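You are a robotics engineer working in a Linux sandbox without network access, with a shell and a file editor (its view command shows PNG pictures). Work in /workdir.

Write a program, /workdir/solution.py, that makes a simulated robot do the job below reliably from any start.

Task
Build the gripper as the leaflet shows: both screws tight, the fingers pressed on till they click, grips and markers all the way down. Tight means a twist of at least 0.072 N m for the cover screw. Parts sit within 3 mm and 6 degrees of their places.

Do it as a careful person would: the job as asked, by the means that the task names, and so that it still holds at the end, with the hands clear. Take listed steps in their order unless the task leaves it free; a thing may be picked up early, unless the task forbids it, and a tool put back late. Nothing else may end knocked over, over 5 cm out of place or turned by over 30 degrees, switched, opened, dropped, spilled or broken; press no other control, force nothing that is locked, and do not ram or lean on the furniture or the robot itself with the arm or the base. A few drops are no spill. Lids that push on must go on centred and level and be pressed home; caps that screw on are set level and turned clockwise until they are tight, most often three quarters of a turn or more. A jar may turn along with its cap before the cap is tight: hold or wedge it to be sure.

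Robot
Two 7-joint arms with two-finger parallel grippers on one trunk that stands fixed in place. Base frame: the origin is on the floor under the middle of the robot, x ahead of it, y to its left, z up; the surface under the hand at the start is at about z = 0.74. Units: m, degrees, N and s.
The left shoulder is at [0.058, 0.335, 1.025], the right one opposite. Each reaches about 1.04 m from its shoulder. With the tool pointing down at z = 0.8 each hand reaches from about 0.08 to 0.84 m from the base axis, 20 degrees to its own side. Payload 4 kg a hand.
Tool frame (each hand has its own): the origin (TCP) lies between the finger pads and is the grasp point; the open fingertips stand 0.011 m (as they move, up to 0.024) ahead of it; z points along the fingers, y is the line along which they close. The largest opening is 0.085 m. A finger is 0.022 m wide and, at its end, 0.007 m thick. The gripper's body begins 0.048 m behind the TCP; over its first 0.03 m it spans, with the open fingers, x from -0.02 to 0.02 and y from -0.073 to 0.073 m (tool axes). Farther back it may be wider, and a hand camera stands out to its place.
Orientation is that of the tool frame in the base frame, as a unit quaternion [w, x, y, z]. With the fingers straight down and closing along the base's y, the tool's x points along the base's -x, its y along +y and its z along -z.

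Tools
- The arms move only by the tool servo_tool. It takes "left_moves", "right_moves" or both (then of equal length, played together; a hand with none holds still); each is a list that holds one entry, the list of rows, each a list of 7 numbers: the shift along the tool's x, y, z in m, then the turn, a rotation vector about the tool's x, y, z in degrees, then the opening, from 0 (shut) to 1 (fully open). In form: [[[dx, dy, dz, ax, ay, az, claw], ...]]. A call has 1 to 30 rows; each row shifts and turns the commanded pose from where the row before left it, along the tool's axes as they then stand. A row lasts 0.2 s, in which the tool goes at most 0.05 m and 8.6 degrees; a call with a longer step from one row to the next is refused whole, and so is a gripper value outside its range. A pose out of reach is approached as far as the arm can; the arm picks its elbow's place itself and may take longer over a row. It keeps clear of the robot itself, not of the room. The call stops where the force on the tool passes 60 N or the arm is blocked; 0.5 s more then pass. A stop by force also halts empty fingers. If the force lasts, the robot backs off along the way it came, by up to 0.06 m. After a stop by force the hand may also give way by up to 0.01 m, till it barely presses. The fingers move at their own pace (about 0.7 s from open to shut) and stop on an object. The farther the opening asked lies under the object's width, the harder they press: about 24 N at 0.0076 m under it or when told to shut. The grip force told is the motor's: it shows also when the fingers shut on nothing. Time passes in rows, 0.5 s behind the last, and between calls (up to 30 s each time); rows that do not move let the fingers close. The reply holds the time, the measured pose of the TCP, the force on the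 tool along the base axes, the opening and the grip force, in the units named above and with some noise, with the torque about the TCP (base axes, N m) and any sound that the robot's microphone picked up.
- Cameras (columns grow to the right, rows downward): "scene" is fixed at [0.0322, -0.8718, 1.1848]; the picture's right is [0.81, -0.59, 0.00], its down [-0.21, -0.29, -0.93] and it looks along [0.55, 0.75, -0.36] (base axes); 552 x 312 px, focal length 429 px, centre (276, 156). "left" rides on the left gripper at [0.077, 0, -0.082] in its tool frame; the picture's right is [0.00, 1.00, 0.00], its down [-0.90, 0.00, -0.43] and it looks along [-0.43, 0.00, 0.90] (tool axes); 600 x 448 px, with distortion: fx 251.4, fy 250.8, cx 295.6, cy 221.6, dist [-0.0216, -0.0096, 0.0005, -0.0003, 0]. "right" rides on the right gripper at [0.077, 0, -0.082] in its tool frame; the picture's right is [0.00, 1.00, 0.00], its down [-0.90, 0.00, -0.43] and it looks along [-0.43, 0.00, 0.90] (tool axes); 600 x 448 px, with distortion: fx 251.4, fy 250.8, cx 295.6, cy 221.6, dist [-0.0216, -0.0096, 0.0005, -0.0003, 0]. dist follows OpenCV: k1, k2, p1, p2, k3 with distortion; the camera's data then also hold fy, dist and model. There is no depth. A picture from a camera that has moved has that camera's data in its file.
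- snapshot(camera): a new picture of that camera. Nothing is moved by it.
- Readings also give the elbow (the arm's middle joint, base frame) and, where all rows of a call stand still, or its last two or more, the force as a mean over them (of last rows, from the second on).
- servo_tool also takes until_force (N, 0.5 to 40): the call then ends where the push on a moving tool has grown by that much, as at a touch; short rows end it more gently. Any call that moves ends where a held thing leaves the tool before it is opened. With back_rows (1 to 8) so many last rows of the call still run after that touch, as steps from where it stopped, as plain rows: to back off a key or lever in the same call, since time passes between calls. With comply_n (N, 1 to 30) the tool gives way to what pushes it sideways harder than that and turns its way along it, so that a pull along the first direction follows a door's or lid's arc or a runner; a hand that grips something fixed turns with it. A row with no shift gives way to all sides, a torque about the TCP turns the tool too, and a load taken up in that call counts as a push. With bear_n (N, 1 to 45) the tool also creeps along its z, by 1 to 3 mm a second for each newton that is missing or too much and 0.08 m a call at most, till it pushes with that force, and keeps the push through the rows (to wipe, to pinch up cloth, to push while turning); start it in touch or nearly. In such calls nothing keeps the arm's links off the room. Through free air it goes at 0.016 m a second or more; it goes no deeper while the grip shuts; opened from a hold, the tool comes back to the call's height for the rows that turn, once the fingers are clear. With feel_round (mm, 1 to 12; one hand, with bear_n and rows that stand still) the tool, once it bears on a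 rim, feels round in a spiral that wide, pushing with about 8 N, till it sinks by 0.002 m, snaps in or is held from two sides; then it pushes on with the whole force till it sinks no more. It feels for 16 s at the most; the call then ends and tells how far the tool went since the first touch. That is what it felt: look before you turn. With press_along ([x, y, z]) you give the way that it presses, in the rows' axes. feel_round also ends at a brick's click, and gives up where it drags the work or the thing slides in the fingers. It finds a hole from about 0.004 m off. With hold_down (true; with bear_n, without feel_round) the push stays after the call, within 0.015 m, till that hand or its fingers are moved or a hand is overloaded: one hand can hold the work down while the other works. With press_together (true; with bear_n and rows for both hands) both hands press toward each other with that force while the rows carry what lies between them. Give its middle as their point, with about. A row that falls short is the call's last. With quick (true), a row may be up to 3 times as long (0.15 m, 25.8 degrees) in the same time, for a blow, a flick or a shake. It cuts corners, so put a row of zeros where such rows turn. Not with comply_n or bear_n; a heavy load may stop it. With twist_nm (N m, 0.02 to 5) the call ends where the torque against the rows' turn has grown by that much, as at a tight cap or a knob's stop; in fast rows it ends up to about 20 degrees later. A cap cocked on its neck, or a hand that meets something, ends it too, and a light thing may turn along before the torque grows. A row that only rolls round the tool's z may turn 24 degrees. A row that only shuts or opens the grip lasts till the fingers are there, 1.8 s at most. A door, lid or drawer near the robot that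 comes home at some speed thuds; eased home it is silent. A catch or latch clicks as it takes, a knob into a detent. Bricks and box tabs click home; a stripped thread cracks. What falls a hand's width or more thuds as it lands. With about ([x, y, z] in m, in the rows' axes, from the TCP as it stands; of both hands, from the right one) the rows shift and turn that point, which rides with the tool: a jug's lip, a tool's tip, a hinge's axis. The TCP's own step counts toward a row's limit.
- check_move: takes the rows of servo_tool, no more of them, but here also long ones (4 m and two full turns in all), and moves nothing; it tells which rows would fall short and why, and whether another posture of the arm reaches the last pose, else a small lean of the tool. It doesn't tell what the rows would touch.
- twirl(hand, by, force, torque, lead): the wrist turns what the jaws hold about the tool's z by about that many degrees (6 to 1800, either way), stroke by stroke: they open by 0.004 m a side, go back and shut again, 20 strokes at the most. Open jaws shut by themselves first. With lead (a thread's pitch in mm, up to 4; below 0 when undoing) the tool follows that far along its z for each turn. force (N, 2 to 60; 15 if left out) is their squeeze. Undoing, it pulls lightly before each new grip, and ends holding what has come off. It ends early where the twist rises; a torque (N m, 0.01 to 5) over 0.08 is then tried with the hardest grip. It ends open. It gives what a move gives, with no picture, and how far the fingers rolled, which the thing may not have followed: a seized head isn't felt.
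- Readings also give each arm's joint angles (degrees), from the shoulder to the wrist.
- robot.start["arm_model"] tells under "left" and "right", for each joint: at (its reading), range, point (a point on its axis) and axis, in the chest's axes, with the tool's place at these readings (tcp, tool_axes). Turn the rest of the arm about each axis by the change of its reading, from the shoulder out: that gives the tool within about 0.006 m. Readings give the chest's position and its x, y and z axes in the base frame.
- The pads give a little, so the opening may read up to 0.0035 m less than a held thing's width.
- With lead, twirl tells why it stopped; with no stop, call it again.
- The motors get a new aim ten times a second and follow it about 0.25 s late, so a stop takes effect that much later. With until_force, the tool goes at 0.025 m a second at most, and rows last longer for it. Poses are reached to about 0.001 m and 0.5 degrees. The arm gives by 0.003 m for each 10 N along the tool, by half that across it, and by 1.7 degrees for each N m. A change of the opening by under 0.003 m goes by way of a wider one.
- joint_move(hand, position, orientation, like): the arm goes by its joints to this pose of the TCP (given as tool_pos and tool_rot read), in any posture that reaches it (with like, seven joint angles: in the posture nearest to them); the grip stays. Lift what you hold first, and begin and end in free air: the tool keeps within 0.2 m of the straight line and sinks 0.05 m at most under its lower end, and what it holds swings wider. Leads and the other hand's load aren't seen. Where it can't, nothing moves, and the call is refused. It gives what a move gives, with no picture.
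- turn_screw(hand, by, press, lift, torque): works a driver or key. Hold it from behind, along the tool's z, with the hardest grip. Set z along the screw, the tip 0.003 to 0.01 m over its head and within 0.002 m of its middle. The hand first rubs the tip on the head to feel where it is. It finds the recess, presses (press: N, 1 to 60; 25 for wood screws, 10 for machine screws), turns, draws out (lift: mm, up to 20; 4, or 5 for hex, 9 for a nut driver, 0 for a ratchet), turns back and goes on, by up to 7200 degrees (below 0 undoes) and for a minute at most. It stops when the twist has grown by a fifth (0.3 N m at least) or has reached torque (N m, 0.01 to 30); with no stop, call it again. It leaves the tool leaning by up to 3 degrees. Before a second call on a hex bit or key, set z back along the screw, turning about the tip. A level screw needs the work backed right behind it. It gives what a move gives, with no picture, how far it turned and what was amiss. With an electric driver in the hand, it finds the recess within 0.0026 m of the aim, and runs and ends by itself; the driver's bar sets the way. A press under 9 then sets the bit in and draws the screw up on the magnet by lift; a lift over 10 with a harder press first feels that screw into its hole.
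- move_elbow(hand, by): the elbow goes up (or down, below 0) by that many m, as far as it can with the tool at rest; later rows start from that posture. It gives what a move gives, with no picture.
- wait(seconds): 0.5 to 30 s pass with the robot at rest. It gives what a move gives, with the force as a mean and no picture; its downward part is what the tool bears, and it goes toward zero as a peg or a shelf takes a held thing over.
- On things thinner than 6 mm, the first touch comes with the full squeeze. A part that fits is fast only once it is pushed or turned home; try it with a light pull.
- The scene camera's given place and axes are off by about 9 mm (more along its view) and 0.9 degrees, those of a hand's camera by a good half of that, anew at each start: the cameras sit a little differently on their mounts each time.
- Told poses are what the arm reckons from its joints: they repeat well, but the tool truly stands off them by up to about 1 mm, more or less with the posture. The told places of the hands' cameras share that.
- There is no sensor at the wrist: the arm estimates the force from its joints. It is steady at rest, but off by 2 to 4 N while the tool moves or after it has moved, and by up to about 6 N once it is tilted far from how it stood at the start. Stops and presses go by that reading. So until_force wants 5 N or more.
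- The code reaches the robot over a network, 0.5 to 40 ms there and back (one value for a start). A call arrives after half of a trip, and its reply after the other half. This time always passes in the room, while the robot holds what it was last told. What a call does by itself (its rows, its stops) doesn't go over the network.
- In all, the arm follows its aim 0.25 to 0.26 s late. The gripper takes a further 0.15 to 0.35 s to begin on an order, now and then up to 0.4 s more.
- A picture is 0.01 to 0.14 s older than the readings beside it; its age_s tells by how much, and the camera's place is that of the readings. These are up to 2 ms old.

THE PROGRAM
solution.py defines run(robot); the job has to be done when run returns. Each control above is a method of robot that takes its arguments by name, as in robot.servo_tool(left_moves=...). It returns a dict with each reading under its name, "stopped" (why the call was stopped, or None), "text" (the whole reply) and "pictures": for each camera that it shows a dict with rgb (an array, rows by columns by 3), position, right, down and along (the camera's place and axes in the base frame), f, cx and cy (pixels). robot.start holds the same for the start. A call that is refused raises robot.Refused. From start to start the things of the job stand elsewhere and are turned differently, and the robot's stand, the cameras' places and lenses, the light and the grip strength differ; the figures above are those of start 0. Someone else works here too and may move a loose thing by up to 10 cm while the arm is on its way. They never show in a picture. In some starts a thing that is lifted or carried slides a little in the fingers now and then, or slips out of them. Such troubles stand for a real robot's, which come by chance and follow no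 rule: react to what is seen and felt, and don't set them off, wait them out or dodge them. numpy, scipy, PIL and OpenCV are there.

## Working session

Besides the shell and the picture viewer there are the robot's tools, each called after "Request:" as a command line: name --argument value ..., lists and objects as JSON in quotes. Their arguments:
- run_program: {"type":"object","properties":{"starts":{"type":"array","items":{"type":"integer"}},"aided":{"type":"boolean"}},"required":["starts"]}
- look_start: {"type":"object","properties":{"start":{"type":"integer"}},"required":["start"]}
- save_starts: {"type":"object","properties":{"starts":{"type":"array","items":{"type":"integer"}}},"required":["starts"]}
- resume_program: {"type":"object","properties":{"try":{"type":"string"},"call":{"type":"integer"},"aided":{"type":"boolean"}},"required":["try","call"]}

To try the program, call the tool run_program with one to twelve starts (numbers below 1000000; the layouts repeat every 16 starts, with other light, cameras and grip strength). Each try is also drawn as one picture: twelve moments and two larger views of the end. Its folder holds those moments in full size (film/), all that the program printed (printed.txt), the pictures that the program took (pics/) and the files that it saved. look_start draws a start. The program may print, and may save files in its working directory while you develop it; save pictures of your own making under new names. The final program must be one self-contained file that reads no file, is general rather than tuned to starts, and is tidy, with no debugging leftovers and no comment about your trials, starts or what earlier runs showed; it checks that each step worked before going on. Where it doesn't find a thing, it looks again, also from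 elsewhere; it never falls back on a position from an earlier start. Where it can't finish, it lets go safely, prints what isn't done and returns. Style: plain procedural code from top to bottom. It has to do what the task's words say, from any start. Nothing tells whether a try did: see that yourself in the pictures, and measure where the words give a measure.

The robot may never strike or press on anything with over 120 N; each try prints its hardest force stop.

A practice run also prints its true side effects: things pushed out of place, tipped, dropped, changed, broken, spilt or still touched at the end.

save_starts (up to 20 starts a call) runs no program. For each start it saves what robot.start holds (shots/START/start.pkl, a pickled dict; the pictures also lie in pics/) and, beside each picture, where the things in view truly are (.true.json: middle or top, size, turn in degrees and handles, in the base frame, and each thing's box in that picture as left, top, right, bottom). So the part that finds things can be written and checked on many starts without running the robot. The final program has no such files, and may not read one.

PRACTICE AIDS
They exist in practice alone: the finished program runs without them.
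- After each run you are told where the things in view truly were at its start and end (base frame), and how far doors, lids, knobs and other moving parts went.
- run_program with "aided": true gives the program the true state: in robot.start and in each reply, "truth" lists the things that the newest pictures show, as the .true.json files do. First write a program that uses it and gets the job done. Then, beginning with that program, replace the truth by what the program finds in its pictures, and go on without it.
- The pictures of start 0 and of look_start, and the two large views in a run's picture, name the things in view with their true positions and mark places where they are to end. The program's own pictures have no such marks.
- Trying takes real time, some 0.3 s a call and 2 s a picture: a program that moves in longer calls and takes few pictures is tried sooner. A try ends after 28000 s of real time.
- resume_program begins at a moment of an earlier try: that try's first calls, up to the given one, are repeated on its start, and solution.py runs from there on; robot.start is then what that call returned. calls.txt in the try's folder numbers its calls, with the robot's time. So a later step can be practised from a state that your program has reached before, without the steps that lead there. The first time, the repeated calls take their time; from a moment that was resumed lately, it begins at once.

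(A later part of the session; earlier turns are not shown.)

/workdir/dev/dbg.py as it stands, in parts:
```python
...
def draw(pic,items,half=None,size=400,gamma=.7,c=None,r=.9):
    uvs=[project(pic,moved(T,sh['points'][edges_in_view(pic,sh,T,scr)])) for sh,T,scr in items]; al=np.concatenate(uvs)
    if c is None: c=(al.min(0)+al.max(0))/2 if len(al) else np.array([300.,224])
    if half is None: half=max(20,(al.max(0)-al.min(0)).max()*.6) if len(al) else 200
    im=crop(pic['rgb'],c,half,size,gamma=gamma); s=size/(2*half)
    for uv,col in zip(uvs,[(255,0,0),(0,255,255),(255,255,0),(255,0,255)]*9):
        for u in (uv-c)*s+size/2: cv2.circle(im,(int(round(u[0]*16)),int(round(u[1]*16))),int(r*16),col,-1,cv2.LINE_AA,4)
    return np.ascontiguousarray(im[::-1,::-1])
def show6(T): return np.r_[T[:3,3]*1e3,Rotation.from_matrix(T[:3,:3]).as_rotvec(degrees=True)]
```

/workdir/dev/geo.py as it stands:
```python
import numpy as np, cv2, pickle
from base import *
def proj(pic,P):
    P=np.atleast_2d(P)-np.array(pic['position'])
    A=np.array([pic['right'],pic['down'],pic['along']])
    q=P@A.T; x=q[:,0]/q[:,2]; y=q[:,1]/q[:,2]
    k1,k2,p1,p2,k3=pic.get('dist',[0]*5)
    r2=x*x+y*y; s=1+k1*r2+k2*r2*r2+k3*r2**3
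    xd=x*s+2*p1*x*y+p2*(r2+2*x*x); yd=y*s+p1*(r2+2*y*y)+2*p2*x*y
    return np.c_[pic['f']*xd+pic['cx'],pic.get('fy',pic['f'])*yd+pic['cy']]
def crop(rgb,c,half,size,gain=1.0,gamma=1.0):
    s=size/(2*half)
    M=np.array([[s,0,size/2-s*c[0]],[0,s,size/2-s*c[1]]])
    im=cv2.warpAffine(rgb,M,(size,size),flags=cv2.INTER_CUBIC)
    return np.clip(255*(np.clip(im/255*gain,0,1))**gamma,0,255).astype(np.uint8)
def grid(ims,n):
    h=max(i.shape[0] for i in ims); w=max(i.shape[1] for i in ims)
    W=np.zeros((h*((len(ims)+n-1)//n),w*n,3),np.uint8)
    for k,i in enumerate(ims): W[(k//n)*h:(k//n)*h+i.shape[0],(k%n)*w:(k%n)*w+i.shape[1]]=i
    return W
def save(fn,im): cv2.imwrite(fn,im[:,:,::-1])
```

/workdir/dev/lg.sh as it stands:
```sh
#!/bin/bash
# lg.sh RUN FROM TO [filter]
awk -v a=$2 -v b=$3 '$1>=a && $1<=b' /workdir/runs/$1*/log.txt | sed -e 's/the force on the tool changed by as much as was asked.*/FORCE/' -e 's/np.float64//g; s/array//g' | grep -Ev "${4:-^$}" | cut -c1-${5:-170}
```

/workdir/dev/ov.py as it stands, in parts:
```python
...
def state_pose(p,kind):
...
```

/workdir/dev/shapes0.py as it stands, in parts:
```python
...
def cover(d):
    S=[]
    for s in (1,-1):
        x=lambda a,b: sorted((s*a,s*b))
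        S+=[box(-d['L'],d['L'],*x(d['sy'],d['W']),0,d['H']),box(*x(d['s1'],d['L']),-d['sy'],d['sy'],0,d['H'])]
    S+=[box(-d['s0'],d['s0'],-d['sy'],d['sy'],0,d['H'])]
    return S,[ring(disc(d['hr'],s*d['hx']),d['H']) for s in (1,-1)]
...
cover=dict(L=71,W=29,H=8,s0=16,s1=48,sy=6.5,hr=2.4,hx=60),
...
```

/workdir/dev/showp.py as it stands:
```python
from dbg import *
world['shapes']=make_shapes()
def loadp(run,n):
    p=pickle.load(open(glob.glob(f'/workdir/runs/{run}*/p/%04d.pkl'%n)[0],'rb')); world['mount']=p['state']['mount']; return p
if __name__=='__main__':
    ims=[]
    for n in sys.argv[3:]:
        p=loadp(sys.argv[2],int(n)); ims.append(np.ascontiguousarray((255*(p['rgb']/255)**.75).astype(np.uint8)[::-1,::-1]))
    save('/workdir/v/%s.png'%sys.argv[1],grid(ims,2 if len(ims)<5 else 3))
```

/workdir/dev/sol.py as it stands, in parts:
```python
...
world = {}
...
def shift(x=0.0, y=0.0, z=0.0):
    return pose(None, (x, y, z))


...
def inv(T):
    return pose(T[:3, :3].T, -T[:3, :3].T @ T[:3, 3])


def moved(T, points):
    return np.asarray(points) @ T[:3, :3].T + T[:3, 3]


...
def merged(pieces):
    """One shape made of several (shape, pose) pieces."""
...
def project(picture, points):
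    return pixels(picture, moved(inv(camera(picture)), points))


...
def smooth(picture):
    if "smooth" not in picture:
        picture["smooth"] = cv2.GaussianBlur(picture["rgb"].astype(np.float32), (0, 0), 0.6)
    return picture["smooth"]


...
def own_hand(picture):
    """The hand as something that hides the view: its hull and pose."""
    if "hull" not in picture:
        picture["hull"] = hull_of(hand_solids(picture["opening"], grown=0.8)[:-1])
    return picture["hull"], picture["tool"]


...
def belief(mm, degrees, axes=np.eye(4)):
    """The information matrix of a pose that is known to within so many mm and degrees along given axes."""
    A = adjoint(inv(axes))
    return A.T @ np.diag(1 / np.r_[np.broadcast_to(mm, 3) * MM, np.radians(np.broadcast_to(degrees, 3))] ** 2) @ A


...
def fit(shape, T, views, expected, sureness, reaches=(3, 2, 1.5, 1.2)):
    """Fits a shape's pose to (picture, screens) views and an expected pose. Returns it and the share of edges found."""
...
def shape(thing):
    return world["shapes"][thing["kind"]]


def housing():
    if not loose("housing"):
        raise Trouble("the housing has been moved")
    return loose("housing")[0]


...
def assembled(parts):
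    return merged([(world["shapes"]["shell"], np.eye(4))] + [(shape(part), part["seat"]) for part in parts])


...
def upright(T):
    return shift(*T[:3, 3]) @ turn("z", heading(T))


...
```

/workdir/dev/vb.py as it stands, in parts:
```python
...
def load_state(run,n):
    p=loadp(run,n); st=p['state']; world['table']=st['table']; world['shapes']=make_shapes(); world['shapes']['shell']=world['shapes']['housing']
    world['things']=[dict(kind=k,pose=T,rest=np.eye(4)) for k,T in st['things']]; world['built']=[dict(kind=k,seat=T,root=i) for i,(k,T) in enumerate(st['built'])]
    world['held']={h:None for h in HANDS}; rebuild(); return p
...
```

```bash
cd /workdir; dev/lg.sh 048_start24 420 800 'FORCE|entry' | awk '{print}' | head -150; ls runs/048_start24/p | tr '\n' ' '
```

```text
420 down 0.17 -0.06 3.26 0.17 0.02 0.32 F [-1.0, -1.1, 0.4]
423 down -0.20 0.25 3.27 -0.13 0.30 -0.17 F [0.4, 0.1, 0.4]
426 confirm housing sup 0.67 d -2.61 0.19 -0.05 0.11 1.55 -0.15 | at 370.24 -97.72 738.75 -1.23 1.35 90.79
426 work housing sup 0.59 d 0.35 -0.03 0.19 -0.09 -1.57 0.18 | at 370.26 -97.37 738.93 -0.06 0.05 90.98
426 parent cover sup 0.89 d 0.74 -0.11 -0.13 -0.16 0.33 -0.06 | at 0.79 0.02 52.40 -0.16 0.33 0.46
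429 work housing sup 0.63 d -0.25 -0.13 -0.39 0.00 0.05 0.16 | at 370.39 -97.61 738.53 -0.09 0.09 91.14
429 parent cover sup 0.90 d 0.25 0.01 0.01 -0.05 0.24 -0.02 | at 1.04 0.03 52.41 -0.05 0.24 0.44
431 down 0.46 0.05 0.09 0.21 0.04 0.37 F [-1.1, -0.8, 0.4]
432 tip screw sup 0.80 d -2.75 -0.03 -0.00 -0.01 -0.00 -0.00 | at -1.06 0.27 36.29 173.86 -46.59 0.04
435 down -0.33 -0.12 11.69 -0.19 -0.29 -0.12 F [-0.5, -0.3, 0.5]
438 down -0.29 0.38 11.80 -0.25 0.40 -0.12 F [-1.1, -0.3, 0.5]
445 down 0.05 0.50 11.70 0.20 0.04 -0.12 F [-1.4, -1.1, 0.1]
448 down 0.37 -0.08 11.59 -0.08 -0.26 0.37 F [-1.1, -1.5, 0.9]
455 down -0.02 -0.49 11.90 0.17 0.16 -0.12 F [-0.1, -1.4, 0.5]
460 down -0.10 0.93 11.49 -0.08 -0.26 -0.12 F [-0.3, -1.5, 1.0]
467 down 0.15 0.60 11.60 0.17 0.16 -0.12 F [-1.4, -1.4, -0.9]
474 down -0.31 0.19 11.49 -0.08 -0.26 0.37 F [-1.2, -1.8, -0.7]
481 down -0.56 -0.11 11.41 -0.14 0.43 -0.12 F [-0.6, -1.5, 0.7]
488 down -0.00 0.37 11.29 -0.08 -0.26 -0.12 F [-1.2, -0.6, -0.8]
491 down 0.03 -0.34 11.00 0.31 0.07 -0.12 F [0.4, 0.0, 0.0]
496 down -1.09 0.09 10.50 -0.16 0.07 0.20 F [-0.9, 0.3, -0.3]
503 down -0.38 0.15 9.80 -0.16 0.07 0.20 F [-0.1, -1.3, -0.4]
507 down -0.19 -0.49 -0.41 0.37 -0.15 -0.12 F [0.4, 0.5, 0.0]
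509 ========= add screw t 670.0 cpu 117 MB 293
510    > right hand out of reach, approached as far as the arm can: row 1
510 plan screw 2.014 ('left', (0.0089, 0.030899999999999997), 0)
512    > right hand out of reach, approached as far as the arm can: row 1
514 confirm screw sup 0.69 d -1.53 -0.34 0.10 0.73 1.34 -14.64 | at 702.49 33.31 739.25 0.09 -0.53 -15.07
517 between screw sup 0.65 d -0.06 -0.49 0.19 -1.74 0.56 -0.01 | at 702.30 32.86 739.43 -1.57 0.25 -15.08
523 width 0.0088 0.0089 23.8
526 confirm housing sup 0.50 d 0.35 1.35 0.20 0.80 -0.61 -0.73 | at 369.04 -97.29 738.73 1.01 0.25 90.40
526 work housing sup 0.45 d -0.24 -0.18 -0.89 -0.79 0.49 0.08 | at 369.21 -97.52 737.84 0.01 0.00 90.49
526 parent cover sup 0.56 d -0.02 -0.23 0.13 0.54 0.02 -0.09 | at 1.02 -0.20 52.54 0.54 0.03 0.35
529 work housing sup 0.49 d -0.00 -0.23 0.58 -0.01 -0.02 0.10 | at 369.44 -97.52 738.42 0.02 -0.02 90.59
529 parent cover sup 0.64 d 0.09 -0.02 -0.00 0.34 0.03 -0.00 | at 1.11 -0.22 52.53 0.34 0.03 0.35
531 down 0.53 -0.17 -0.98 0.03 -0.24 0.20 F [-2.4, -0.8, 0.2]
532 tip screw sup 0.88 d 1.53 0.84 0.01 0.02 -0.00 -0.00 | at 1.50 0.84 37.21 127.19 127.19 0.23
539 down 0.14 0.09 11.66 -0.13 -0.22 0.20 F [-2.4, -2.1, 0.1]
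546 down -0.29 0.21 11.56 0.12 0.34 -0.45 F [-1.2, -1.5, -0.4]
549 down -0.03 -0.21 11.56 -0.13 -0.22 0.04 F [-2.1, -1.2, -0.6]
554 down -0.05 -0.09 11.27 -0.05 -0.14 0.04 F [-1.4, -0.3, -1.4]
558 down 0.38 -0.98 11.06 -0.05 0.34 0.04 F [-0.4, -0.7, 0.5]
561 down 0.15 0.24 10.97 -0.05 -0.14 0.20 F [-0.3, 0.7, 0.0]
568 down -0.08 -0.37 10.26 -0.05 0.34 -0.28 F [-2.0, -1.4, 0.3]
575 down -0.19 -0.94 8.67 0.11 -0.31 0.20 F [-1.4, -1.8, -1.5]
579 down 0.76 0.70 -0.03 0.19 0.10 -0.29 F [-0.9, 1.7, 2.4]
581 ========= drive  t 763.3 cpu 122 MB 293
585 confirm screwdriver sup 0.64 d 0.12 0.31 0.95 0.04 -0.57 0.28 | at 573.42 -375.10 746.16 12.79 85.79 -13.60
588 between screwdriver sup 0.59 d -2.17 -0.40 -0.44 -0.15 0.51 0.44 | at 572.76 -375.31 748.30 13.07 86.25 -13.09
590 width 0.0323 0.0325 24.6
591 meet 1.1604 [(1.2), (3.5), (1.5), (3.6), (1.2), (4.5), (1.5), inf]
594 hold screwdriver sup 0.52 d 0.22 -0.17 0.13 1.19 -0.15 -0.04 | at 138.21 -0.17 20.67 0.89 -92.97 -1.00
596 offered screwdriver sup 0.31 d 5.43 3.21 4.82 1.42 -1.40 -0.00 | at 417.52 -178.45 969.81 -65.69 65.52 69.56
598 width 0.0296 0.031 23.9
603 hold screwdriver sup 0.52 d 6.82 -0.33 0.33 0.11 2.24 0.02 | at 6.91 -0.33 184.09 126.24 -126.19 -2.56
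603 confirm housing sup 0.60 d 2.64 2.04 0.73 0.58 -1.31 0.10 | at 367.38 -94.91 739.15 1.51 -0.58 90.68
603 work housing sup 0.53 d -0.50 -0.20 -0.25 -0.52 1.30 0.18 | at 367.59 -95.40 738.88 0.08 0.03 90.87
605 down 0.38 0.95 4.85 0.25 -0.10 0.14 F [0.1, -2.3, -0.8]
606 tip screwdriver sup 0.57 d -0.44 -0.19 0.01 0.11 0.31 0.01 | at 6.66 -0.53 188.94 126.15 -126.08 -3.02
608 roll 0 t 818 q7 -56 tip [60.47 16.02 73.51] F [0.1, -1.0, -4.0] Tz 0.19 []
609 confirm housing sup 0.55 d 0.56 0.17 -0.34 0.62 -0.73 -0.12 | at 367.41 -94.85 738.55 1.14 -0.06 90.75
609 work housing sup 0.46 d -0.35 -0.27 0.06 -0.62 0.75 0.01 | at 367.68 -95.19 738.61 0.06 0.03 90.76
610 roll 180 t 826 q7 101 tip [60.17 15.61 73.81] F [-0.3, 0.5, -2.5] Tz 0.14 []
611 confirm housing sup 0.51 d 0.55 -3.60 -0.60 -0.59 0.12 -0.14 | at 371.27 -94.59 738.00 -0.50 -0.33 90.61
611 work housing sup 0.52 d 0.01 0.33 0.19 0.50 -0.11 0.09 | at 370.94 -94.59 738.19 -0.02 -0.03 90.71
611 error [ 1.6006  0.3059 -0.    ]
614 roll -270 t 838 q7 -139 tip [6.008e+01 7.000e-02 7.156e+01] F [-0.1, -0.1, -1.8] Tz 0.06 []
618    > stopped in row 25 (left hand): the torque grew by the amount asked; the commanded pose is now the measured one
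618 roll 270 t 849 q7 2 tip [56.16 -1.23 61.06] F [-1.4, -1.9, -1.4] Tz 0.12 []
619 roll 25 t 851 q7 24 tip [53.96 -0.98 60.99] F [0.3, -0.6, 7.1] Tz 0.21 []
620 along housing sup 0.57 d -0.52 -2.03 -0.44 -1.21 0.59 -0.05 | at 371.37 -95.39 737.74 -1.43 -0.52 90.65
621 roll 14 t 854 q7 36 tip [53.8  -0.81 60.88] F [0.2, -1.0, 8.8] Tz 0.25 []
622 along housing sup 0.59 d -2.47 -1.88 0.34 -0.86 2.58 -0.46 | at 371.25 -97.34 738.53 -2.73 1.31 90.23
623 roll 14 t 858 q7 48 tip [53.93 -0.59 60.88] F [-2.8, -1.0, 5.1] Tz -0.01 []
624 roll 25 t 859 q7 70 tip [54.18 -0.81 60.88] F [-0.6, -0.3, 7.2] Tz -0.03 []
625 roll 25 t 861 q7 91 tip [54.41 -0.65 60.89] F [-1.5, -0.9, 7.3] Tz 0.32 []
626 along housing sup 0.54 d 0.86 -2.48 -0.49 -1.18 -1.45 0.13 | at 371.80 -94.00 737.70 0.21 -2.09 90.83
627 roll 14 t 865 q7 104 tip [54.68 -1.42 60.78] F [-1.5, 0.8, 8.2] Tz 0.19 []
628 along housing sup 0.53 d 0.36 -2.12 0.17 -1.20 -0.84 0.02 | at 371.45 -94.51 738.36 -0.29 -1.64 90.72
629 roll 14 t 869 q7 116 tip [54.96 -1.59 60.78] F [-1.0, -1.5, 6.5] Tz 0.27 []
630 along housing sup 0.55 d 0.13 -1.86 0.19 -1.22 0.04 -0.26 | at 371.20 -94.75 738.38 -1.00 -0.96 90.45
631 roll 14 t 873 q7 128 tip [54.89 -1.38 60.78] F [-0.1, -0.2, 6.3] Tz 0.1 []
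633 roll -270 t 881 q7 -111 tip [55.97 -1.49 68.78] F [-0.5, -1.2, -2.7] Tz 0.26 []
637 roll 270 t 893 q7 126 tip [58.25 -1.03 60.85] F [-2.0, -0.3, 7.9] Tz 0.16 []
639 roll -270 t 902 q7 -113 tip [ 5.898e+01 -6.000e-02  6.936e+01] F [-0.9, 0.4, -2.8] Tz 0.14 []
642 roll 270 t 912 q7 124 tip [58.55 -0.27 60.76] F [0.3, -1.5, 6.1] Tz 0.25 []
644 roll -270 t 920 q7 -116 tip [59.89  0.92 68.86] F [-0.1, -1.2, -2.3] Tz 0.24 []
648 roll 270 t 934 q7 122 tip [57.32 -0.69 60.96] F [-2.6, -0.2, 8.3] Tz -0.01 []
650 roll -270 t 942 q7 -118 tip [59.   -0.54 69.06] F [0.6, -0.2, -1.9] Tz 0.12 []
654    > stopped in row 8 (left hand): the torque grew by the amount asked; the commanded pose is now the measured one
654 roll 270 t 955 q7 119 tip [57.36  0.49 60.76] F [-0.1, -1.0, -1.1] Tz 0.27 []
656 roll -270 t 964 q7 -122 tip [58.    0.93 74.26] F [0.1, -0.6, -4.0] Tz 0.25 []
662 roll 270 t 978 q7 116 tip [57.54 -0.2  60.76] F [0.2, -1.0, 7.3] Tz 0.32 []
664 roll -270 t 987 q7 -125 tip [59.37  0.   69.16] F [0.3, -1.9, -1.9] Tz 0.1 []
668 roll 25 t 992 q7 -102 tip [59.13 -1.01 60.95] F [-2.0, -0.8, 7.8] Tz 0.15 []
669 roll 25 t 994 q7 -79 tip [58.27 -1.9  60.86] F [-1.6, -0.7, 7.7] Tz 0.22 []
670 roll 25 t 996 q7 -56 tip [57.98 -2.27 60.86] F [1.3, -2.0, 6.4] Tz 0.18 []
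671 roll 25 t 997 q7 -34 tip [57.11 -1.82 60.86] F [-1.2, -0.9, 8.2] Tz 0.21 []
672 roll 25 t 999 q7 -12 tip [57.56 -2.44 60.86] F [-0.2, -1.6, 7.9] Tz 0.05 []
673 roll 25 t 1000 q7 9 tip [57.51 -1.75 60.96] F [-1.0, -2.6, 7.5] Tz 0.11 []
674 roll 25 t 1002 q7 31 tip [57.32 -1.31 60.86] F [0.6, -1.5, 8.1] Tz 0.17 []
675 roll 25 t 1004 q7 52 tip [57.31 -0.89 60.86] F [-1.1, -1.2, 6.8] Tz 0.04 []
676 roll 25 t 1005 q7 74 tip [57.19 -0.96 60.86] F [-1.2, -1.0, 7.3] Tz 0.26 []
677 roll 25 t 1007 q7 96 tip [57.35 -0.81 60.86] F [0.4, -1.7, 6.5] Tz 0.29 []
679 roll -270 t 1015 q7 -146 tip [60.05  0.66 69.06] F [-0.1, -1.1, -1.8] Tz 0.07 []
683 roll 25 t 1022 q7 -123 tip [58.73 -1.22 60.96] F [-1.1, -0.4, 7.1] Tz 0.18 []
684 roll 25 t 1024 q7 -100 tip [57.5  -1.78 60.96] F [-2.6, -1.0, 8.8] Tz 0.22 []
685 roll 25 t 1025 q7 -77 tip [57.3  -2.37 60.76] F [-0.2, -0.7, 8.3] Tz 0.14 []
686 roll 25 t 1027 q7 -55 tip [56.94 -2.14 60.77] F [-0.7, -1.2, 8.7] Tz 0.26 []
687 roll 25 t 1028 q7 -33 tip [56.87 -1.91 60.87] F [-0.7, -1.5, 7.3] Tz -0.02 []
688 roll 25 t 1030 q7 -11 tip [56.75 -1.62 60.87] F [-0.4, -0.7, 6.4] Tz 0.04 []
689 roll 25 t 1032 q7 11 tip [56.45 -1.82 60.87] F [0.0, -1.9, 6.0] Tz 0.14 []
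690 roll 25 t 1033 q7 32 tip [56.47 -1.25 60.86] F [-0.7, 0.8, 7.8] Tz 0.1 []
691 roll 25 t 1035 q7 54 tip [56.16 -0.88 60.66] F [-0.8, -2.6, 7.5] Tz 0.11 []
692 roll 25 t 1036 q7 76 tip [56.22 -0.74 60.66] F [-1.5, -0.6, 8.2] Tz 0.31 []
693 along housing sup 0.53 d 1.02 -2.28 -0.39 -1.25 -1.58 -0.47 | at 371.60 -93.85 737.80 0.25 -2.25 90.23
694 roll 14 t 1040 q7 88 tip [56.47 -0.96 60.77] F [-0.5, -0.5, 6.9] Tz 0.28 []
696 roll -270 t 1050 q7 -155 tip [59.1   0.99 69.26] F [-1.2, -0.7, -1.2] Tz 0.13 []
698 roll 25 t 1054 q7 -131 tip [57.89 -1.4  64.96] F [-0.9, 0.1, 6.7] Tz 0.19 []
699 roll 25 t 1056 q7 -108 tip [57.89 -1.54 64.96] F [-1.0, -1.0, 6.5] Tz 0.11 []
700 roll 25 t 1057 q7 -85 tip [58.04 -1.97 64.96] F [-2.3, -2.4, 9.5] Tz 0.1 []
701 roll 25 t 1059 q7 -62 tip [57.98 -2.29 64.96] F [-0.8, -0.3, 6.7] Tz 0.07 []
702 roll 25 t 1060 q7 -40 tip [57.89 -1.96 64.96] F [-0.9, -0.3, 8.9] Tz 0.11 []
703 roll 25 t 1062 q7 -19 tip [57.84 -2.42 64.96] F [-0.3, -1.2, 7.4] Tz 0.26 []
704 roll 25 t 1064 q7 3 tip [57.98 -2.47 64.76] F [-0.8, -0.6, 7.7] Tz 0.1 []
705 roll 25 t 1065 q7 25 tip [57.88 -2.51 64.76] F [-1.0, -0.6, 7.1] Tz 0.11 []
706 roll 25 t 1067 q7 46 tip [57.54 -2.38 64.76] F [0.2, -1.4, 6.4] Tz 0.14 []
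707 roll 25 t 1068 q7 68 tip [57.01 -2.29 65.07] F [1.1, -2.4, 6.6] Tz 0.25 []
708 roll -180 t 1074 q7 -92 tip [59.3  -0.19 68.45] F [-1.3, 0.1, -2.7] Tz 0.02 []
710 roll 25 t 1078 q7 -69 tip [57.84 -1.57 64.96] F [-1.0, -0.6, 6.4] Tz 0.12 []
711 roll 25 t 1080 q7 -47 tip [57.4  -2.79 64.96] F [-1.2, -1.9, 6.1] Tz 0.28 []
712 roll 25 t 1081 q7 -25 tip [57.1  -2.86 64.96] F [-1.5, -1.8, 7.9] Tz 0.12 []
713 roll 25 t 1083 q7 -3 tip [57.23 -2.48 64.96] F [0.2, -2.5, 6.2] Tz 0.16 []
714 roll 25 t 1084 q7 18 tip [57.34 -2.96 64.96] F [-1.8, -1.8, 8.7] Tz 0.18 []
715 roll 25 t 1086 q7 40 tip [57.03 -2.74 64.96] F [-0.2, -2.4, 8.9] Tz 0.12 []
716 roll 25 t 1088 q7 62 tip [56.77 -2.49 64.96] F [0.0, -1.0, 9.6] Tz 0.22 []
717 roll 25 t 1089 q7 83 tip [56.67 -2.5  64.96] F [0.0, -1.6, 7.9] Tz 0.18 []
718 roll 25 t 1091 q7 106 tip [56.37 -2.56 64.96] F [-1.2, -0.9, 6.6] Tz 0.15 []
719 roll 25 t 1092 q7 128 tip [56.34 -2.09 64.96] F [-0.9, -2.1, 7.3] Tz 0.37 []
720 along housing sup 0.56 d -0.21 -1.78 -0.34 -1.27 0.41 -0.96 | at 371.12 -95.09 737.85 -1.33 -0.71 89.75
721 roll 14 t 1096 q7 140 tip [56.32 -2.36 64.96] F [-0.9, -0.8, 9.2] Tz 0.37 []
722 along housing sup 0.56 d -0.35 -1.27 -1.17 -1.07 0.25 -0.89 | at 370.61 -95.23 737.02 -1.05 -0.68 89.81
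723 roll 14 t 1099 q7 152 tip [56.28 -1.73 64.96] F [0.7, -0.6, 7.4] Tz 0.1 []
725 roll -270 t 1108 q7 -87 tip [ 5.909e+01 -4.000e-02  6.866e+01] F [-1.1, -0.6, -1.7] Tz -0.08 []
729 roll 25 t 1113 q7 -64 tip [60.46 -0.51 65.06] F [-1.1, -0.3, 8.8] Tz 0.04 []
730 roll 25 t 1114 q7 -42 tip [59.77 -1.05 65.06] F [-0.4, 0.5, 9.2] Tz 0.12 []
731 roll 25 t 1116 q7 -20 tip [59.15 -1.52 65.06] F [-1.5, -1.1, 6.9] Tz 0.19 []
732 roll 25 t 1118 q7 1 tip [58.93 -1.86 65.06] F [-2.6, -0.5, 9.2] Tz 0.2 []
733 roll 25 t 1119 q7 23 tip [59.08 -1.36 64.76] F [-0.4, -1.6, 6.6] Tz 0.22 []
734 roll 25 t 1121 q7 44 tip [58.58 -1.51 64.77] F [-0.8, -0.1, 6.7] Tz 0.11 []
0004.pkl 0006.pkl 0008.pkl 0010.pkl 0012.pkl 0014.pkl 0017.pkl 0019.pkl 0021.pkl 0023.pkl 0025.pkl 0027.pkl 0030.pkl 0033.pkl 0040.pkl 0046.pkl 0049.pkl 0058.pkl 0061.pkl 0072.pkl 0074.pkl 0076.pkl 0079.pkl 0084.pkl 0087.pkl 0097.pkl 0099.pkl 0101.pkl 0104.pkl 0113.pkl 0116.pkl 0126.pkl 0128.pkl 0131.pkl 0134.pkl 0142.pkl 0144.pkl 0146.pkl 0148.pkl 0151.pkl 0154.pkl 0159.pkl 0166.pkl 0169.pkl 0175.pkl 0178.pkl 0188.pkl 0190.pkl 0193.pkl 0196.pkl 0202.pkl 0205.pkl 0215.pkl 0217.pkl 0221.pkl 0224.pkl 0230.pkl 0233.pkl 0236.pkl 0318.pkl 0321.pkl 0324.pkl 0426.pkl 0429.pkl 0432.pkl 0514.pkl 0517.pkl 0526.pkl 0529.pkl 0532.pkl 0585.pkl 0588.pkl 0594.pkl 0596.pkl 0603.pkl 0606.pkl 0609.pkl 0611.pkl 0620.pkl 0622.pkl 0626.pkl 0628.pkl 0630.pkl 0693.pkl 0720.pkl 0722.pkl 0749.pkl 0751.pkl 0756.pkl 0764.pkl 0767.pkl 0770.pkl 0772.pkl 0781.pkl 0792.pkl 0796.pkl 0798.pkl 0800.pkl 0802.pkl 0806.pkl 0808.pkl 0816.pkl 0822.pkl 0824.pkl 0826.pkl 0828.pkl 0830.pkl 0832.pkl 0835.pkl 0837.pkl 0839.pkl 0841.pkl 0843.pkl 0845.pkl 0849.pkl 0851.pkl 0853.pkl 0855.pkl 0858.pkl 0860.pkl 0862.pkl 0864.pkl 0868.pkl 0870.pkl 0872.pkl 0874.pkl 0876.pkl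 0878.pkl 0881.pkl 0883.pkl 0885.pkl 0887.pkl 0889.pkl 0892.pkl 0895.pkl 0897.pkl 0899.pkl 0901.pkl 0904.pkl 0906.pkl 0908.pkl 0910.pkl 0912.pkl 0914.pkl 0916.pkl 0918.pkl 
```

```bash
cd /workdir/dev; python vb.py a 048_start24 screw 70 236 324 432 532; python showp.py b 048_start24 230 526 603 609; cat ov.py | head -40
```

```text
# python ov.py OUT RUN kind call... : fit kind freely in logged picture(s) and draw
from showp import *
def state_pose(p,kind):
    st=p['state']; C=camera(p); c=[]
    for k,T in st['things']:
        if k==kind: c.append(T)
    for h,(k,T) in st['held'].items():
        if k==kind and h==p['hand']: return p['tool']@T
    H=[T for k,T in st['things'] if k=='housing']
    for k,T in st['built']:
        if k==kind: c.append(H[0]@T)
    return min(c,key=lambda T:norm(T[:3,3]-p['tool'][:3,3]))
if __name__=='__main__':
    ims=[]; kind=sys.argv[3]
    for n in sys.argv[4:]:
        p=loadp(sys.argv[2],int(n)); T0=state_pose(p,kind); sh=world['shapes'][kind]
        T,s=fit(sh,T0,[(p,[own_hand(p)])],T0,belief(5,3),(3,2,1.5,1.2,1.2,1.2)); print(n,show6(T0),show6(T),s)
        ims+=[draw(p,[(sh,T,[own_hand(p)])],size=520,r=.8)]
    save('/workdir/v/%s.png'%sys.argv[1],grid(ims,2 if len(ims)<5 else 3))
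```

View /workdir/v/a.png

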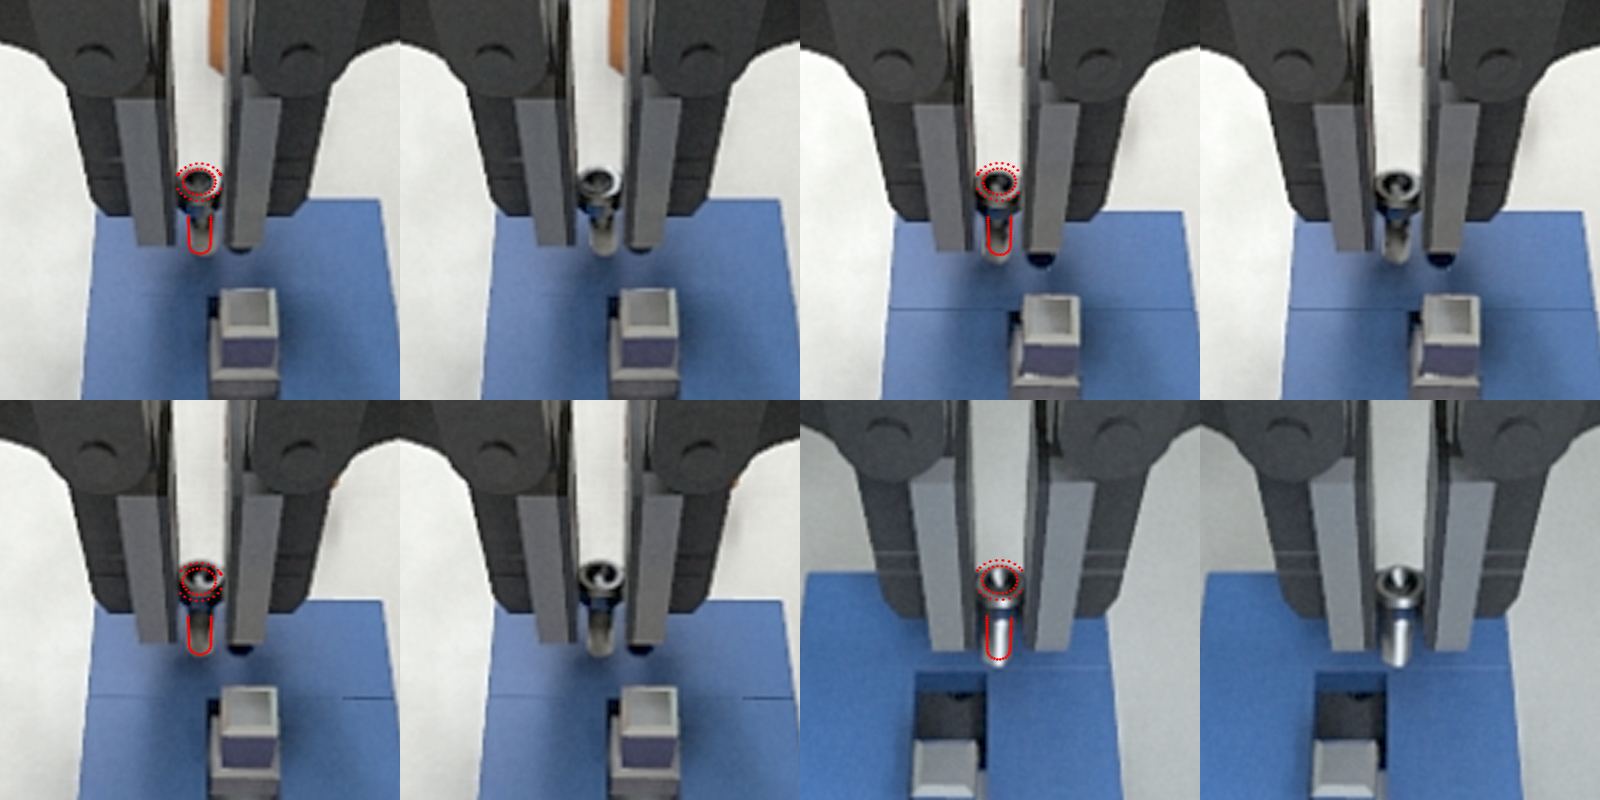

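View /workdir/v/b.png

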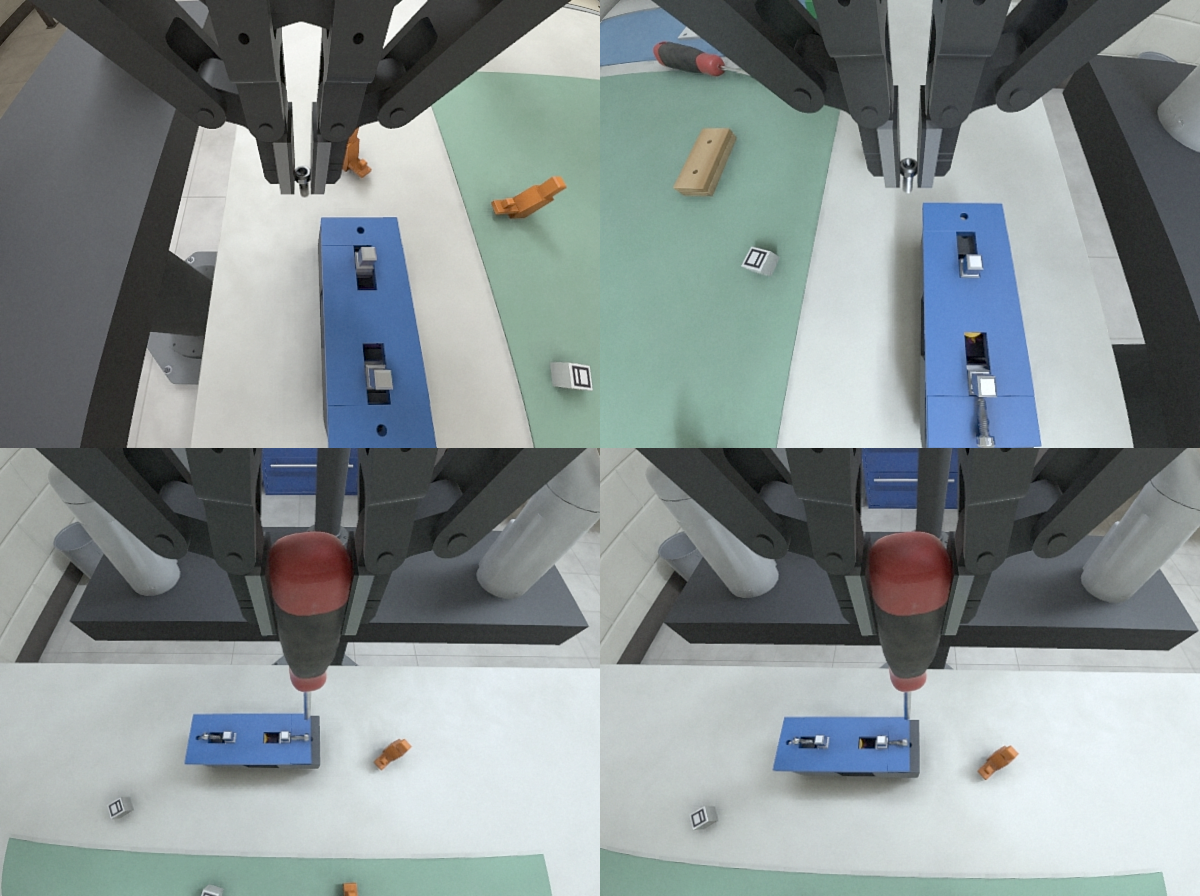

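```bash
cd /workdir/dev; nproc; cat dbg.py | head -60; cat > t_cov.py <<'E'
from vb import *
def sep(run,ns,show=None):
    ps=[load_state(run,n) for n in ns]; work=housing(); cover=[b for b in world['built'] if b['kind']=='cover'][0]
    H=work['pose']; C=H@cover['seat']
    rest=assembled(world['built']); 
    def scr(p,extra): 
        s=[own_hand(p)]+extra
        for h,(k,T) in p['state']['held'].items():
            if h==p['hand']: s.append((world['shapes'][k]['hull'],p['tool']@T))
        return s
    for it in range(2):
        oth=merged([(shape(b),b['seat']) for b in world['built'] if b is not cover])['hull']
        C,sc=fit(shape(cover),C,[(p,scr(p,[(oth,H)])) for p in ps],upright(C),belief([20,20,1],[.15,.15,20]))
        Hx=shift(z=C[2,3]-.0527-H[2,3])@upright(H)
        H,sh=fit(world['shapes']['shell'],Hx,[(p,scr(p,[(oth,H),(shape(cover)['hull'],C)])) for p in ps],Hx,belief([20,20,.1],[.15,.15,20]))
    print(run,ns,'cover',show6(C),'%.2f'%sc,'shell',show6(H),'%.2f'%sh,'rel',show6(inv(H)@C),'state',show6(cover['seat']))
    return [draw(p,[(world['shapes']['shell'],H,scr(p,[(shape(cover)['hull'],C)]))],size=600,r=.6) for p in ps]
if __name__=='__main__':
    ims=[]
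    for ns in ([215,217],[230,233],[318,321],[426,429],[526,529],[603],[609],[611]): ims+=sep('048_start24',ns)
    save('/workdir/v/a.png',grid(ims[:4]+ims[-3:-1],3))
E
python t_cov.py
```

```text
2
import sys,pickle,time,json,glob; sys.path.insert(0,'/workdir/dev')
from sol import *
import sol
from geo import crop,grid,save
np.set_printoptions(precision=2,suppress=True,linewidth=170)
NAMES={'gripper housing':'housing','servo':'servo','pinion':'pinion','jaw rack':'rack','slotted cover':'cover','finger grip':'grip','finger marker':'marker','cover screw':'screw','gripper finger':'finger'}
OFFS={'rack':(-28.0,5.85),'finger':(10.7,0)}
def true_pose(t):
    k=NAMES[t['name']]; o=OFFS.get(k,(0,0))
    return shift(t['centre'][0],t['centre'][1],t['foot_top_z'][0])@turn('z',t['yaw'])@shift(o[0]*MM,o[1]*MM)
class Fake:
    def __init__(s,st): s.start=st
def survey_data(s):
    d=pickle.load(open(glob.glob(f'/workdir/runs/0[01][90]_start{s}/survey.pkl')[0],'rb')); setup(Fake(d['start'])); T={}
    for p in d['pics']:
        p.update(opening=FULL_WIDTH,load=None,tool=told_camera(p)@inv(world['told_mount'][p['hand']]))
        for t in p['truth'] or []: T[(t['name'],tuple(t['centre']))]=t
    for t in d['start']['truth']: T[(t['name'],tuple(t['centre']))]=t
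    return d['pics'],list(T.values())
def draw(pic,items,half=None,size=400,gamma=.7,c=None,r=.9):
    uvs=[project(pic,moved(T,sh['points'][edges_in_view(pic,sh,T,scr)])) for sh,T,scr in items]; al=np.concatenate(uvs)
    if c is None: c=(al.min(0)+al.max(0))/2 if len(al) else np.array([300.,224])
    if half is None: half=max(20,(al.max(0)-al.min(0)).max()*.6) if len(al) else 200
    im=crop(pic['rgb'],c,half,size,gamma=gamma); s=size/(2*half)
    for uv,col in zip(uvs,[(255,0,0),(0,255,255),(255,255,0),(255,0,255)]*9):
        for u in (uv-c)*s+size/2: cv2.circle(im,(int(round(u[0]*16)),int(round(u[1]*16))),int(r*16),col,-1,cv2.LINE_AA,4)
    return np.ascontiguousarray(im[::-1,::-1])
def show6(T): return np.r_[T[:3,3]*1e3,Rotation.from_matrix(T[:3,:3]).as_rotvec(degrees=True)]
048_start24 [215, 217] cover [368.63 -94.42 791.72  -0.22   0.34  89.7 ] 0.77 shell [369.34 -94.74 739.03   0.05  -0.07  89.99] 0.93 rel [ 0.4   0.69 52.69  0.09  0.44 -0.29] state [ 0.   0.  52.7  0.   0.   0. ]
048_start24 [230, 233] cover [369.58 -95.39 790.93  -0.11   0.08  89.93] 0.90 shell [370.7  -94.19 738.22   0.    -0.01  90.13] 0.81 rel [-1.19  1.12 52.71 -0.01  0.13 -0.2 ] state [ 0.28  0.5  52.71  0.    0.   -0.1 ]
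048_start24 [318, 321] cover [370.27 -95.44 790.93  -0.13   0.07  91.55] 0.68 shell [370.71 -93.6  738.21  -0.01   0.03  90.24] 0.76 rel [-1.86  0.46 52.71 -0.05  0.11  1.31] state [ 0.43  0.15 52.72  0.    0.    0.53]
048_start24 [426, 429] cover [370.33 -96.48 790.94  -0.14   0.1   91.66] 0.90 shell [370.71 -96.4  738.24   0.03  -0.01  90.44] 0.70 rel [-0.06  0.39 52.7  -0.03  0.17  1.22] state [ 0.79  0.02 52.4   0.    0.    0.46]
048_start24 [526, 529] cover [369.7  -96.41 791.01   0.08   0.12  91.02] 0.63 shell [368.94 -96.76 738.31  -0.06  -0.07  89.97] 0.58 rel [ 0.36 -0.84 52.7   0.21  0.03  1.05] state [ 1.02 -0.2  52.54  0.    0.    0.35]
048_start24 [603] cover [368.51 -93.64 792.06  -0.01   0.03  91.2 ] 0.68 shell [367.34 -95.05 739.36   0.01   0.    89.99] 0.55 rel [ 1.42 -1.15 52.7   0.    0.03  1.21] state [ 1.11 -0.22 52.53  0.    0.    0.35]
048_start24 [609] cover [368.65 -93.06 791.99   0.02   0.03  91.12] 0.66 shell [367.63 -92.7  739.29  -0.01  -0.01  90.33] 0.80 rel [-0.37 -1.03 52.7   0.05  0.    0.79] state [ 1.11 -0.22 52.53  0.    0.    0.35]
048_start24 [611] cover [369.75 -94.69 793.4   -0.05  -0.    91.06] 0.56 shell [370.51 -94.02 740.69   0.02  -0.    90.37] 0.80 rel [-0.65  0.77 52.71 -0.05  0.04  0.68] state [ 1.11 -0.22 52.53  0.    0.    0.35]
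```

```bash
cd /workdir; for r in 021_start1 041_start0 041_start2 041_start3 041_start4 042_start6; do echo == $r; awk '/add screw/{f=1} /screw_down|tighten|add finger|= drive/{f=0} f' runs/$r/log.txt | grep -E "down|hold|====" | cut -c1-110 | awk '{ if ($2=="down") printf "%s ", $5; else print "\n" $0}' ; done 2>&1 | head -90; ls runs | tail -20
```

```text
== 021_start1

223 ========= add screw t 320.4 cpu 132 MB 292

239 hold screw sup 0.54 d 0.16 0.18 0.07 -0.20 -0.66 0.02 | at 0.67 0.18 38.65 173.85 -46.55 1.11

242 hold screw sup 0.52 d 0.33 0.07 -0.10 -0.12 0.91 -0.00 | at 1.00 0.25 38.56 173.51 -46.46 -0.22
-0.01 
255 ========= add screw t 367.9 cpu 142 MB 292

271 hold screw sup 0.62 d -0.99 0.18 -0.01 -0.16 -1.80 0.04 | at -0.25 0.18 38.35 -126.57 126.49 -1.98

274 hold screw sup 0.62 d 0.66 0.12 -0.07 -0.08 1.77 0.00 | at 0.41 0.30 38.27 127.14 -127.05 0.12
9.69 
285 hold screw sup 0.64 d -0.66 -0.06 0.01 0.15 -1.41 0.00 | at -0.25 0.25 38.28 -126.73 126.63 -1.52

288 hold screw sup 0.64 d 0.81 0.09 -0.03 0.02 1.17 0.01 | at 0.57 0.33 38.25 -127.33 127.20 -0.20
9.88 == 041_start0

212 ========= add screw t 310.4 cpu 102 MB 292

229 hold screw sup 0.64 d -0.48 -0.41 -0.03 0.68 -0.03 0.00 | at -0.52 -0.41 38.44 -155.45 89.74 0.76

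232 hold screw sup 0.72 d 0.13 -0.12 -0.02 0.32 0.79 0.00 | at -0.40 -0.54 38.42 -155.54 89.80 2.09
10.56 
241 hold screw sup 0.73 d -0.31 0.22 0.03 -0.32 -0.59 -0.02 | at -0.71 -0.32 38.46 -155.52 89.81 1.04

244 hold screw sup 0.72 d 0.58 0.15 -0.01 -0.25 1.26 -0.00 | at -0.13 -0.16 38.44 155.47 -89.81 -2.56
2.06 
258 ========= add screw t 366.5 cpu 111 MB 292

275 hold screw sup 0.78 d -0.58 0.09 -0.02 -0.14 -0.68 0.01 | at -0.62 0.09 38.32 173.55 46.52 1.02

278 hold screw sup 0.72 d 0.28 0.05 -0.03 -0.09 0.66 -0.00 | at -0.35 0.14 38.29 173.63 46.54 -0.02
10.08 
289 hold screw sup 0.80 d -0.39 -0.07 -0.01 0.09 -0.74 0.02 | at -0.74 0.07 38.29 173.52 46.54 1.15

292 hold screw sup 0.66 d 0.46 -0.00 -0.04 -0.01 0.95 0.01 | at -0.28 0.07 38.24 173.75 46.61 -0.30
9.83 == 041_start2

213 ========= add screw t 286.0 cpu 82 MB 287

228 hold screw sup 0.62 d 0.43 0.14 0.07 -0.26 -0.51 0.02 | at 0.21 0.14 38.70 155.85 -89.95 0.67

231 hold screw sup 0.62 d 0.64 0.14 0.01 -0.30 0.74 -0.00 | at 0.85 0.27 38.72 155.31 -89.64 -0.10
2.65 
242 hold screw sup 0.67 d -0.33 0.01 0.02 -0.16 -0.84 0.02 | at 0.52 0.28 38.74 155.57 -89.75 1.17

245 hold screw sup 0.61 d 0.21 0.13 -0.01 -0.27 0.46 0.00 | at 0.73 0.40 38.73 155.17 -89.51 0.76
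2.26 
258 ========= add screw t 344.3 cpu 93 MB 287

273 hold screw sup 0.73 d 0.01 0.37 0.04 -0.61 0.06 -0.02 | at -0.61 0.37 38.39 126.88 -126.93 0.51

276 hold screw sup 0.66 d 0.55 0.05 0.02 -0.10 1.02 -0.00 | at -0.06 0.42 38.41 126.32 -126.36 -0.52
2.75 
287 hold screw sup 0.62 d -0.49 0.10 0.02 -0.20 -0.75 0.03 | at -0.56 0.51 38.43 126.62 -126.61 0.53

290 hold screw sup 0.61 d 0.31 0.03 0.01 -0.06 0.84 -0.00 | at -0.25 0.54 38.43 126.18 -126.15 -0.33
2.73 == 041_start3

191 ========= add screw t 267.0 cpu 86 MB 292

205 hold screw sup 0.41 d -0.15 0.02 -0.02 0.05 -0.21 0.01 | at -0.27 0.02 38.32 -127.23 127.20 -0.03

208 hold screw sup 0.52 d -0.31 0.02 -0.05 -0.02 0.13 0.02 | at -0.58 0.04 38.28 127.30 -127.24 -0.10
0.78 
221 ========= add screw t 306.0 cpu 94 MB 292

234 hold screw sup 0.66 d -0.53 -0.26 0.00 0.41 -0.70 0.02 | at -0.67 -0.26 38.21 -126.85 126.80 -0.10

237 hold screw sup 0.66 d 0.71 -0.15 0.01 0.25 1.20 0.04 | at 0.04 -0.41 38.22 127.32 -127.20 -1.51
1.66 == 041_start4

224 ========= add screw t 333.3 cpu 96 MB 287

242 hold screw sup 0.61 d -0.85 -0.13 0.00 0.20 -1.63 -0.00 | at -0.66 -0.13 38.54 -126.49 126.50 -1.28

245 hold screw sup 0.65 d 0.24 0.00 0.01 0.00 0.71 0.00 | at -0.42 -0.13 38.55 -126.85 126.85 -0.50
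9.71 
256 hold screw sup 0.67 d -0.56 -0.06 0.03 0.09 -1.23 0.00 | at -0.97 -0.20 38.57 -126.19 126.18 -1.75

259 hold screw sup 0.67 d 0.59 0.01 0.02 0.02 1.21 0.00 | at -0.38 -0.19 38.59 -126.79 126.77 -0.40
1.78 
297 hold screw sup 0.54 d 0.06 -0.10 0.07 0.10 0.19 -0.00 | at 0.01 -0.10 38.81 127.13 -127.14 -0.55

300 hold screw sup 0.67 d 0.34 -0.06 0.00 0.07 1.58 -0.01 | at 0.35 -0.16 38.81 126.36 -126.38 -2.37
11.65 
311 hold screw sup 0.57 d 1.16 -0.18 -0.03 0.20 2.46 -0.01 | at 1.51 -0.34 38.78 125.18 -125.22 -5.25

034_start1
035_start1
036_start1
037_start1
038_start1
039_start1
040_start1
041_start0
041_start2
041_start3
041_start4
042_start5
042_start6
043_start6
044_start6
045_start6
046_start6
047_start6
048_start23
048_start24
```

```bash
cd /workdir/dev; cat > t_tip.py <<'E'
from vb import *
cases=[]
for r in ('048_start24','042_start6','042_start5','041_start0','041_start2','041_start3','041_start4','021_start1'):
    for f in sorted(glob.glob(f'/workdir/runs/{r}/p/*.pkl')):
        p=pickle.load(open(f,'rb')); st=p['state']
        if p['hand'] in st['held'] and st['held'][p['hand']][0]=='screw':
            H=[T for k,T in st['things'] if k=='housing'][0]; tip=moved(inv(H)@p['tool'],st['held'][p['hand']][1][:3,3])*1e3
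            if tip[2]<75: cases.append((r,int(f[-8:-4]),tip))
for c in cases: print(c)
pickle.dump(cases,open('cases.pkl','wb'))
ims=[]
sel=[c for c in cases if c[2][2]<63]+[c for c in cases if c[2][2]>=63][::2]
for r,n,tip in sel[:21]:
    p=load_state(r,n); T=state_pose(p,'screw'); c=project(p,moved(T,[0,0,-.002]))
    a=crop(p['rgb'],c,22,220,gamma=.8)
    s=smooth(p); b=np.clip(128+350*(s[...,2]-s[...,0])/(s[...,2]+s[...,0]+40),0,255).astype(np.uint8)
    ims+=[np.ascontiguousarray(a[::-1,::-1]),np.ascontiguousarray(crop(np.dstack([b]*3),c,22,220,gamma=1)[::-1,::-1])]
save('/workdir/v/a.png',grid(ims,6))
E
python t_tip.py
```

```text
('048_start24', 233, array([59.61, -0.  , 67.21]))
('048_start24', 236, array([60.38,  8.35, 60.29]))
('048_start24', 321, array([60.14,  1.28, 68.57]))
('048_start24', 324, array([59.56,  8.41, 60.23]))
('048_start24', 429, array([60.82,  0.58, 67.77]))
('048_start24', 432, array([60.52,  8.47, 60.  ]))
('048_start24', 529, array([-59.34,  -0.57,  67.84]))
('048_start24', 532, array([-60.03,   7.92,  60.19]))
('042_start6', 257, array([59.88, -0.33, 68.59]))
('042_start6', 260, array([60.42,  4.8 , 59.93]))
('042_start6', 379, array([58.02,  0.69, 67.82]))
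('042_start6', 382, array([57.95,  5.27, 59.97]))
('042_start6', 408, array([-61.86,   0.28,  68.52]))
('042_start6', 411, array([-61.71,   5.37,  59.98]))
('042_start5', 255, array([59.41, -0.24, 68.31]))
('042_start5', 258, array([59.98,  4.95, 60.33]))
('042_start5', 279, array([-60.2 ,   0.35,  67.86]))
('042_start5', 287, array([-60.24,   0.36,  68.24]))
('042_start5', 295, array([-60.35,   0.76,  67.93]))
('042_start5', 301, array([-139.73,   38.32,   16.13]))
('041_start0', 232, array([60.33,  1.29, 67.88]))
('041_start0', 244, array([61.2 ,  1.78, 68.1 ]))
('041_start0', 278, array([-59.94,  -0.63,  68.07]))
('041_start0', 292, array([-59.91,   0.21,  68.19]))
('041_start2', 231, array([60.38, -1.15, 69.2 ]))
('041_start2', 245, array([60.84, -1.45, 68.48]))
('041_start2', 276, array([-59.51,  -1.47,  69.48]))
('041_start2', 290, array([-59.11,  -1.46,  67.82]))
('041_start3', 208, array([58.58,  0.78, 68.4 ]))
('041_start3', 237, array([-60.49,   1.03,  69.4 ]))
('041_start4', 245, array([60.15, -1.  , 69.28]))
('041_start4', 259, array([60.71, -0.53, 68.78]))
('041_start4', 300, array([59.8 ,  0.65, 68.33]))
('041_start4', 314, array([60.7 ,  0.97, 68.03]))
('021_start1', 242, array([60.06, -0.79, 68.17]))
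('021_start1', 274, array([-59.16,   0.4 ,  68.36]))
('021_start1', 288, array([-60.  ,   0.14,  68.35]))
```

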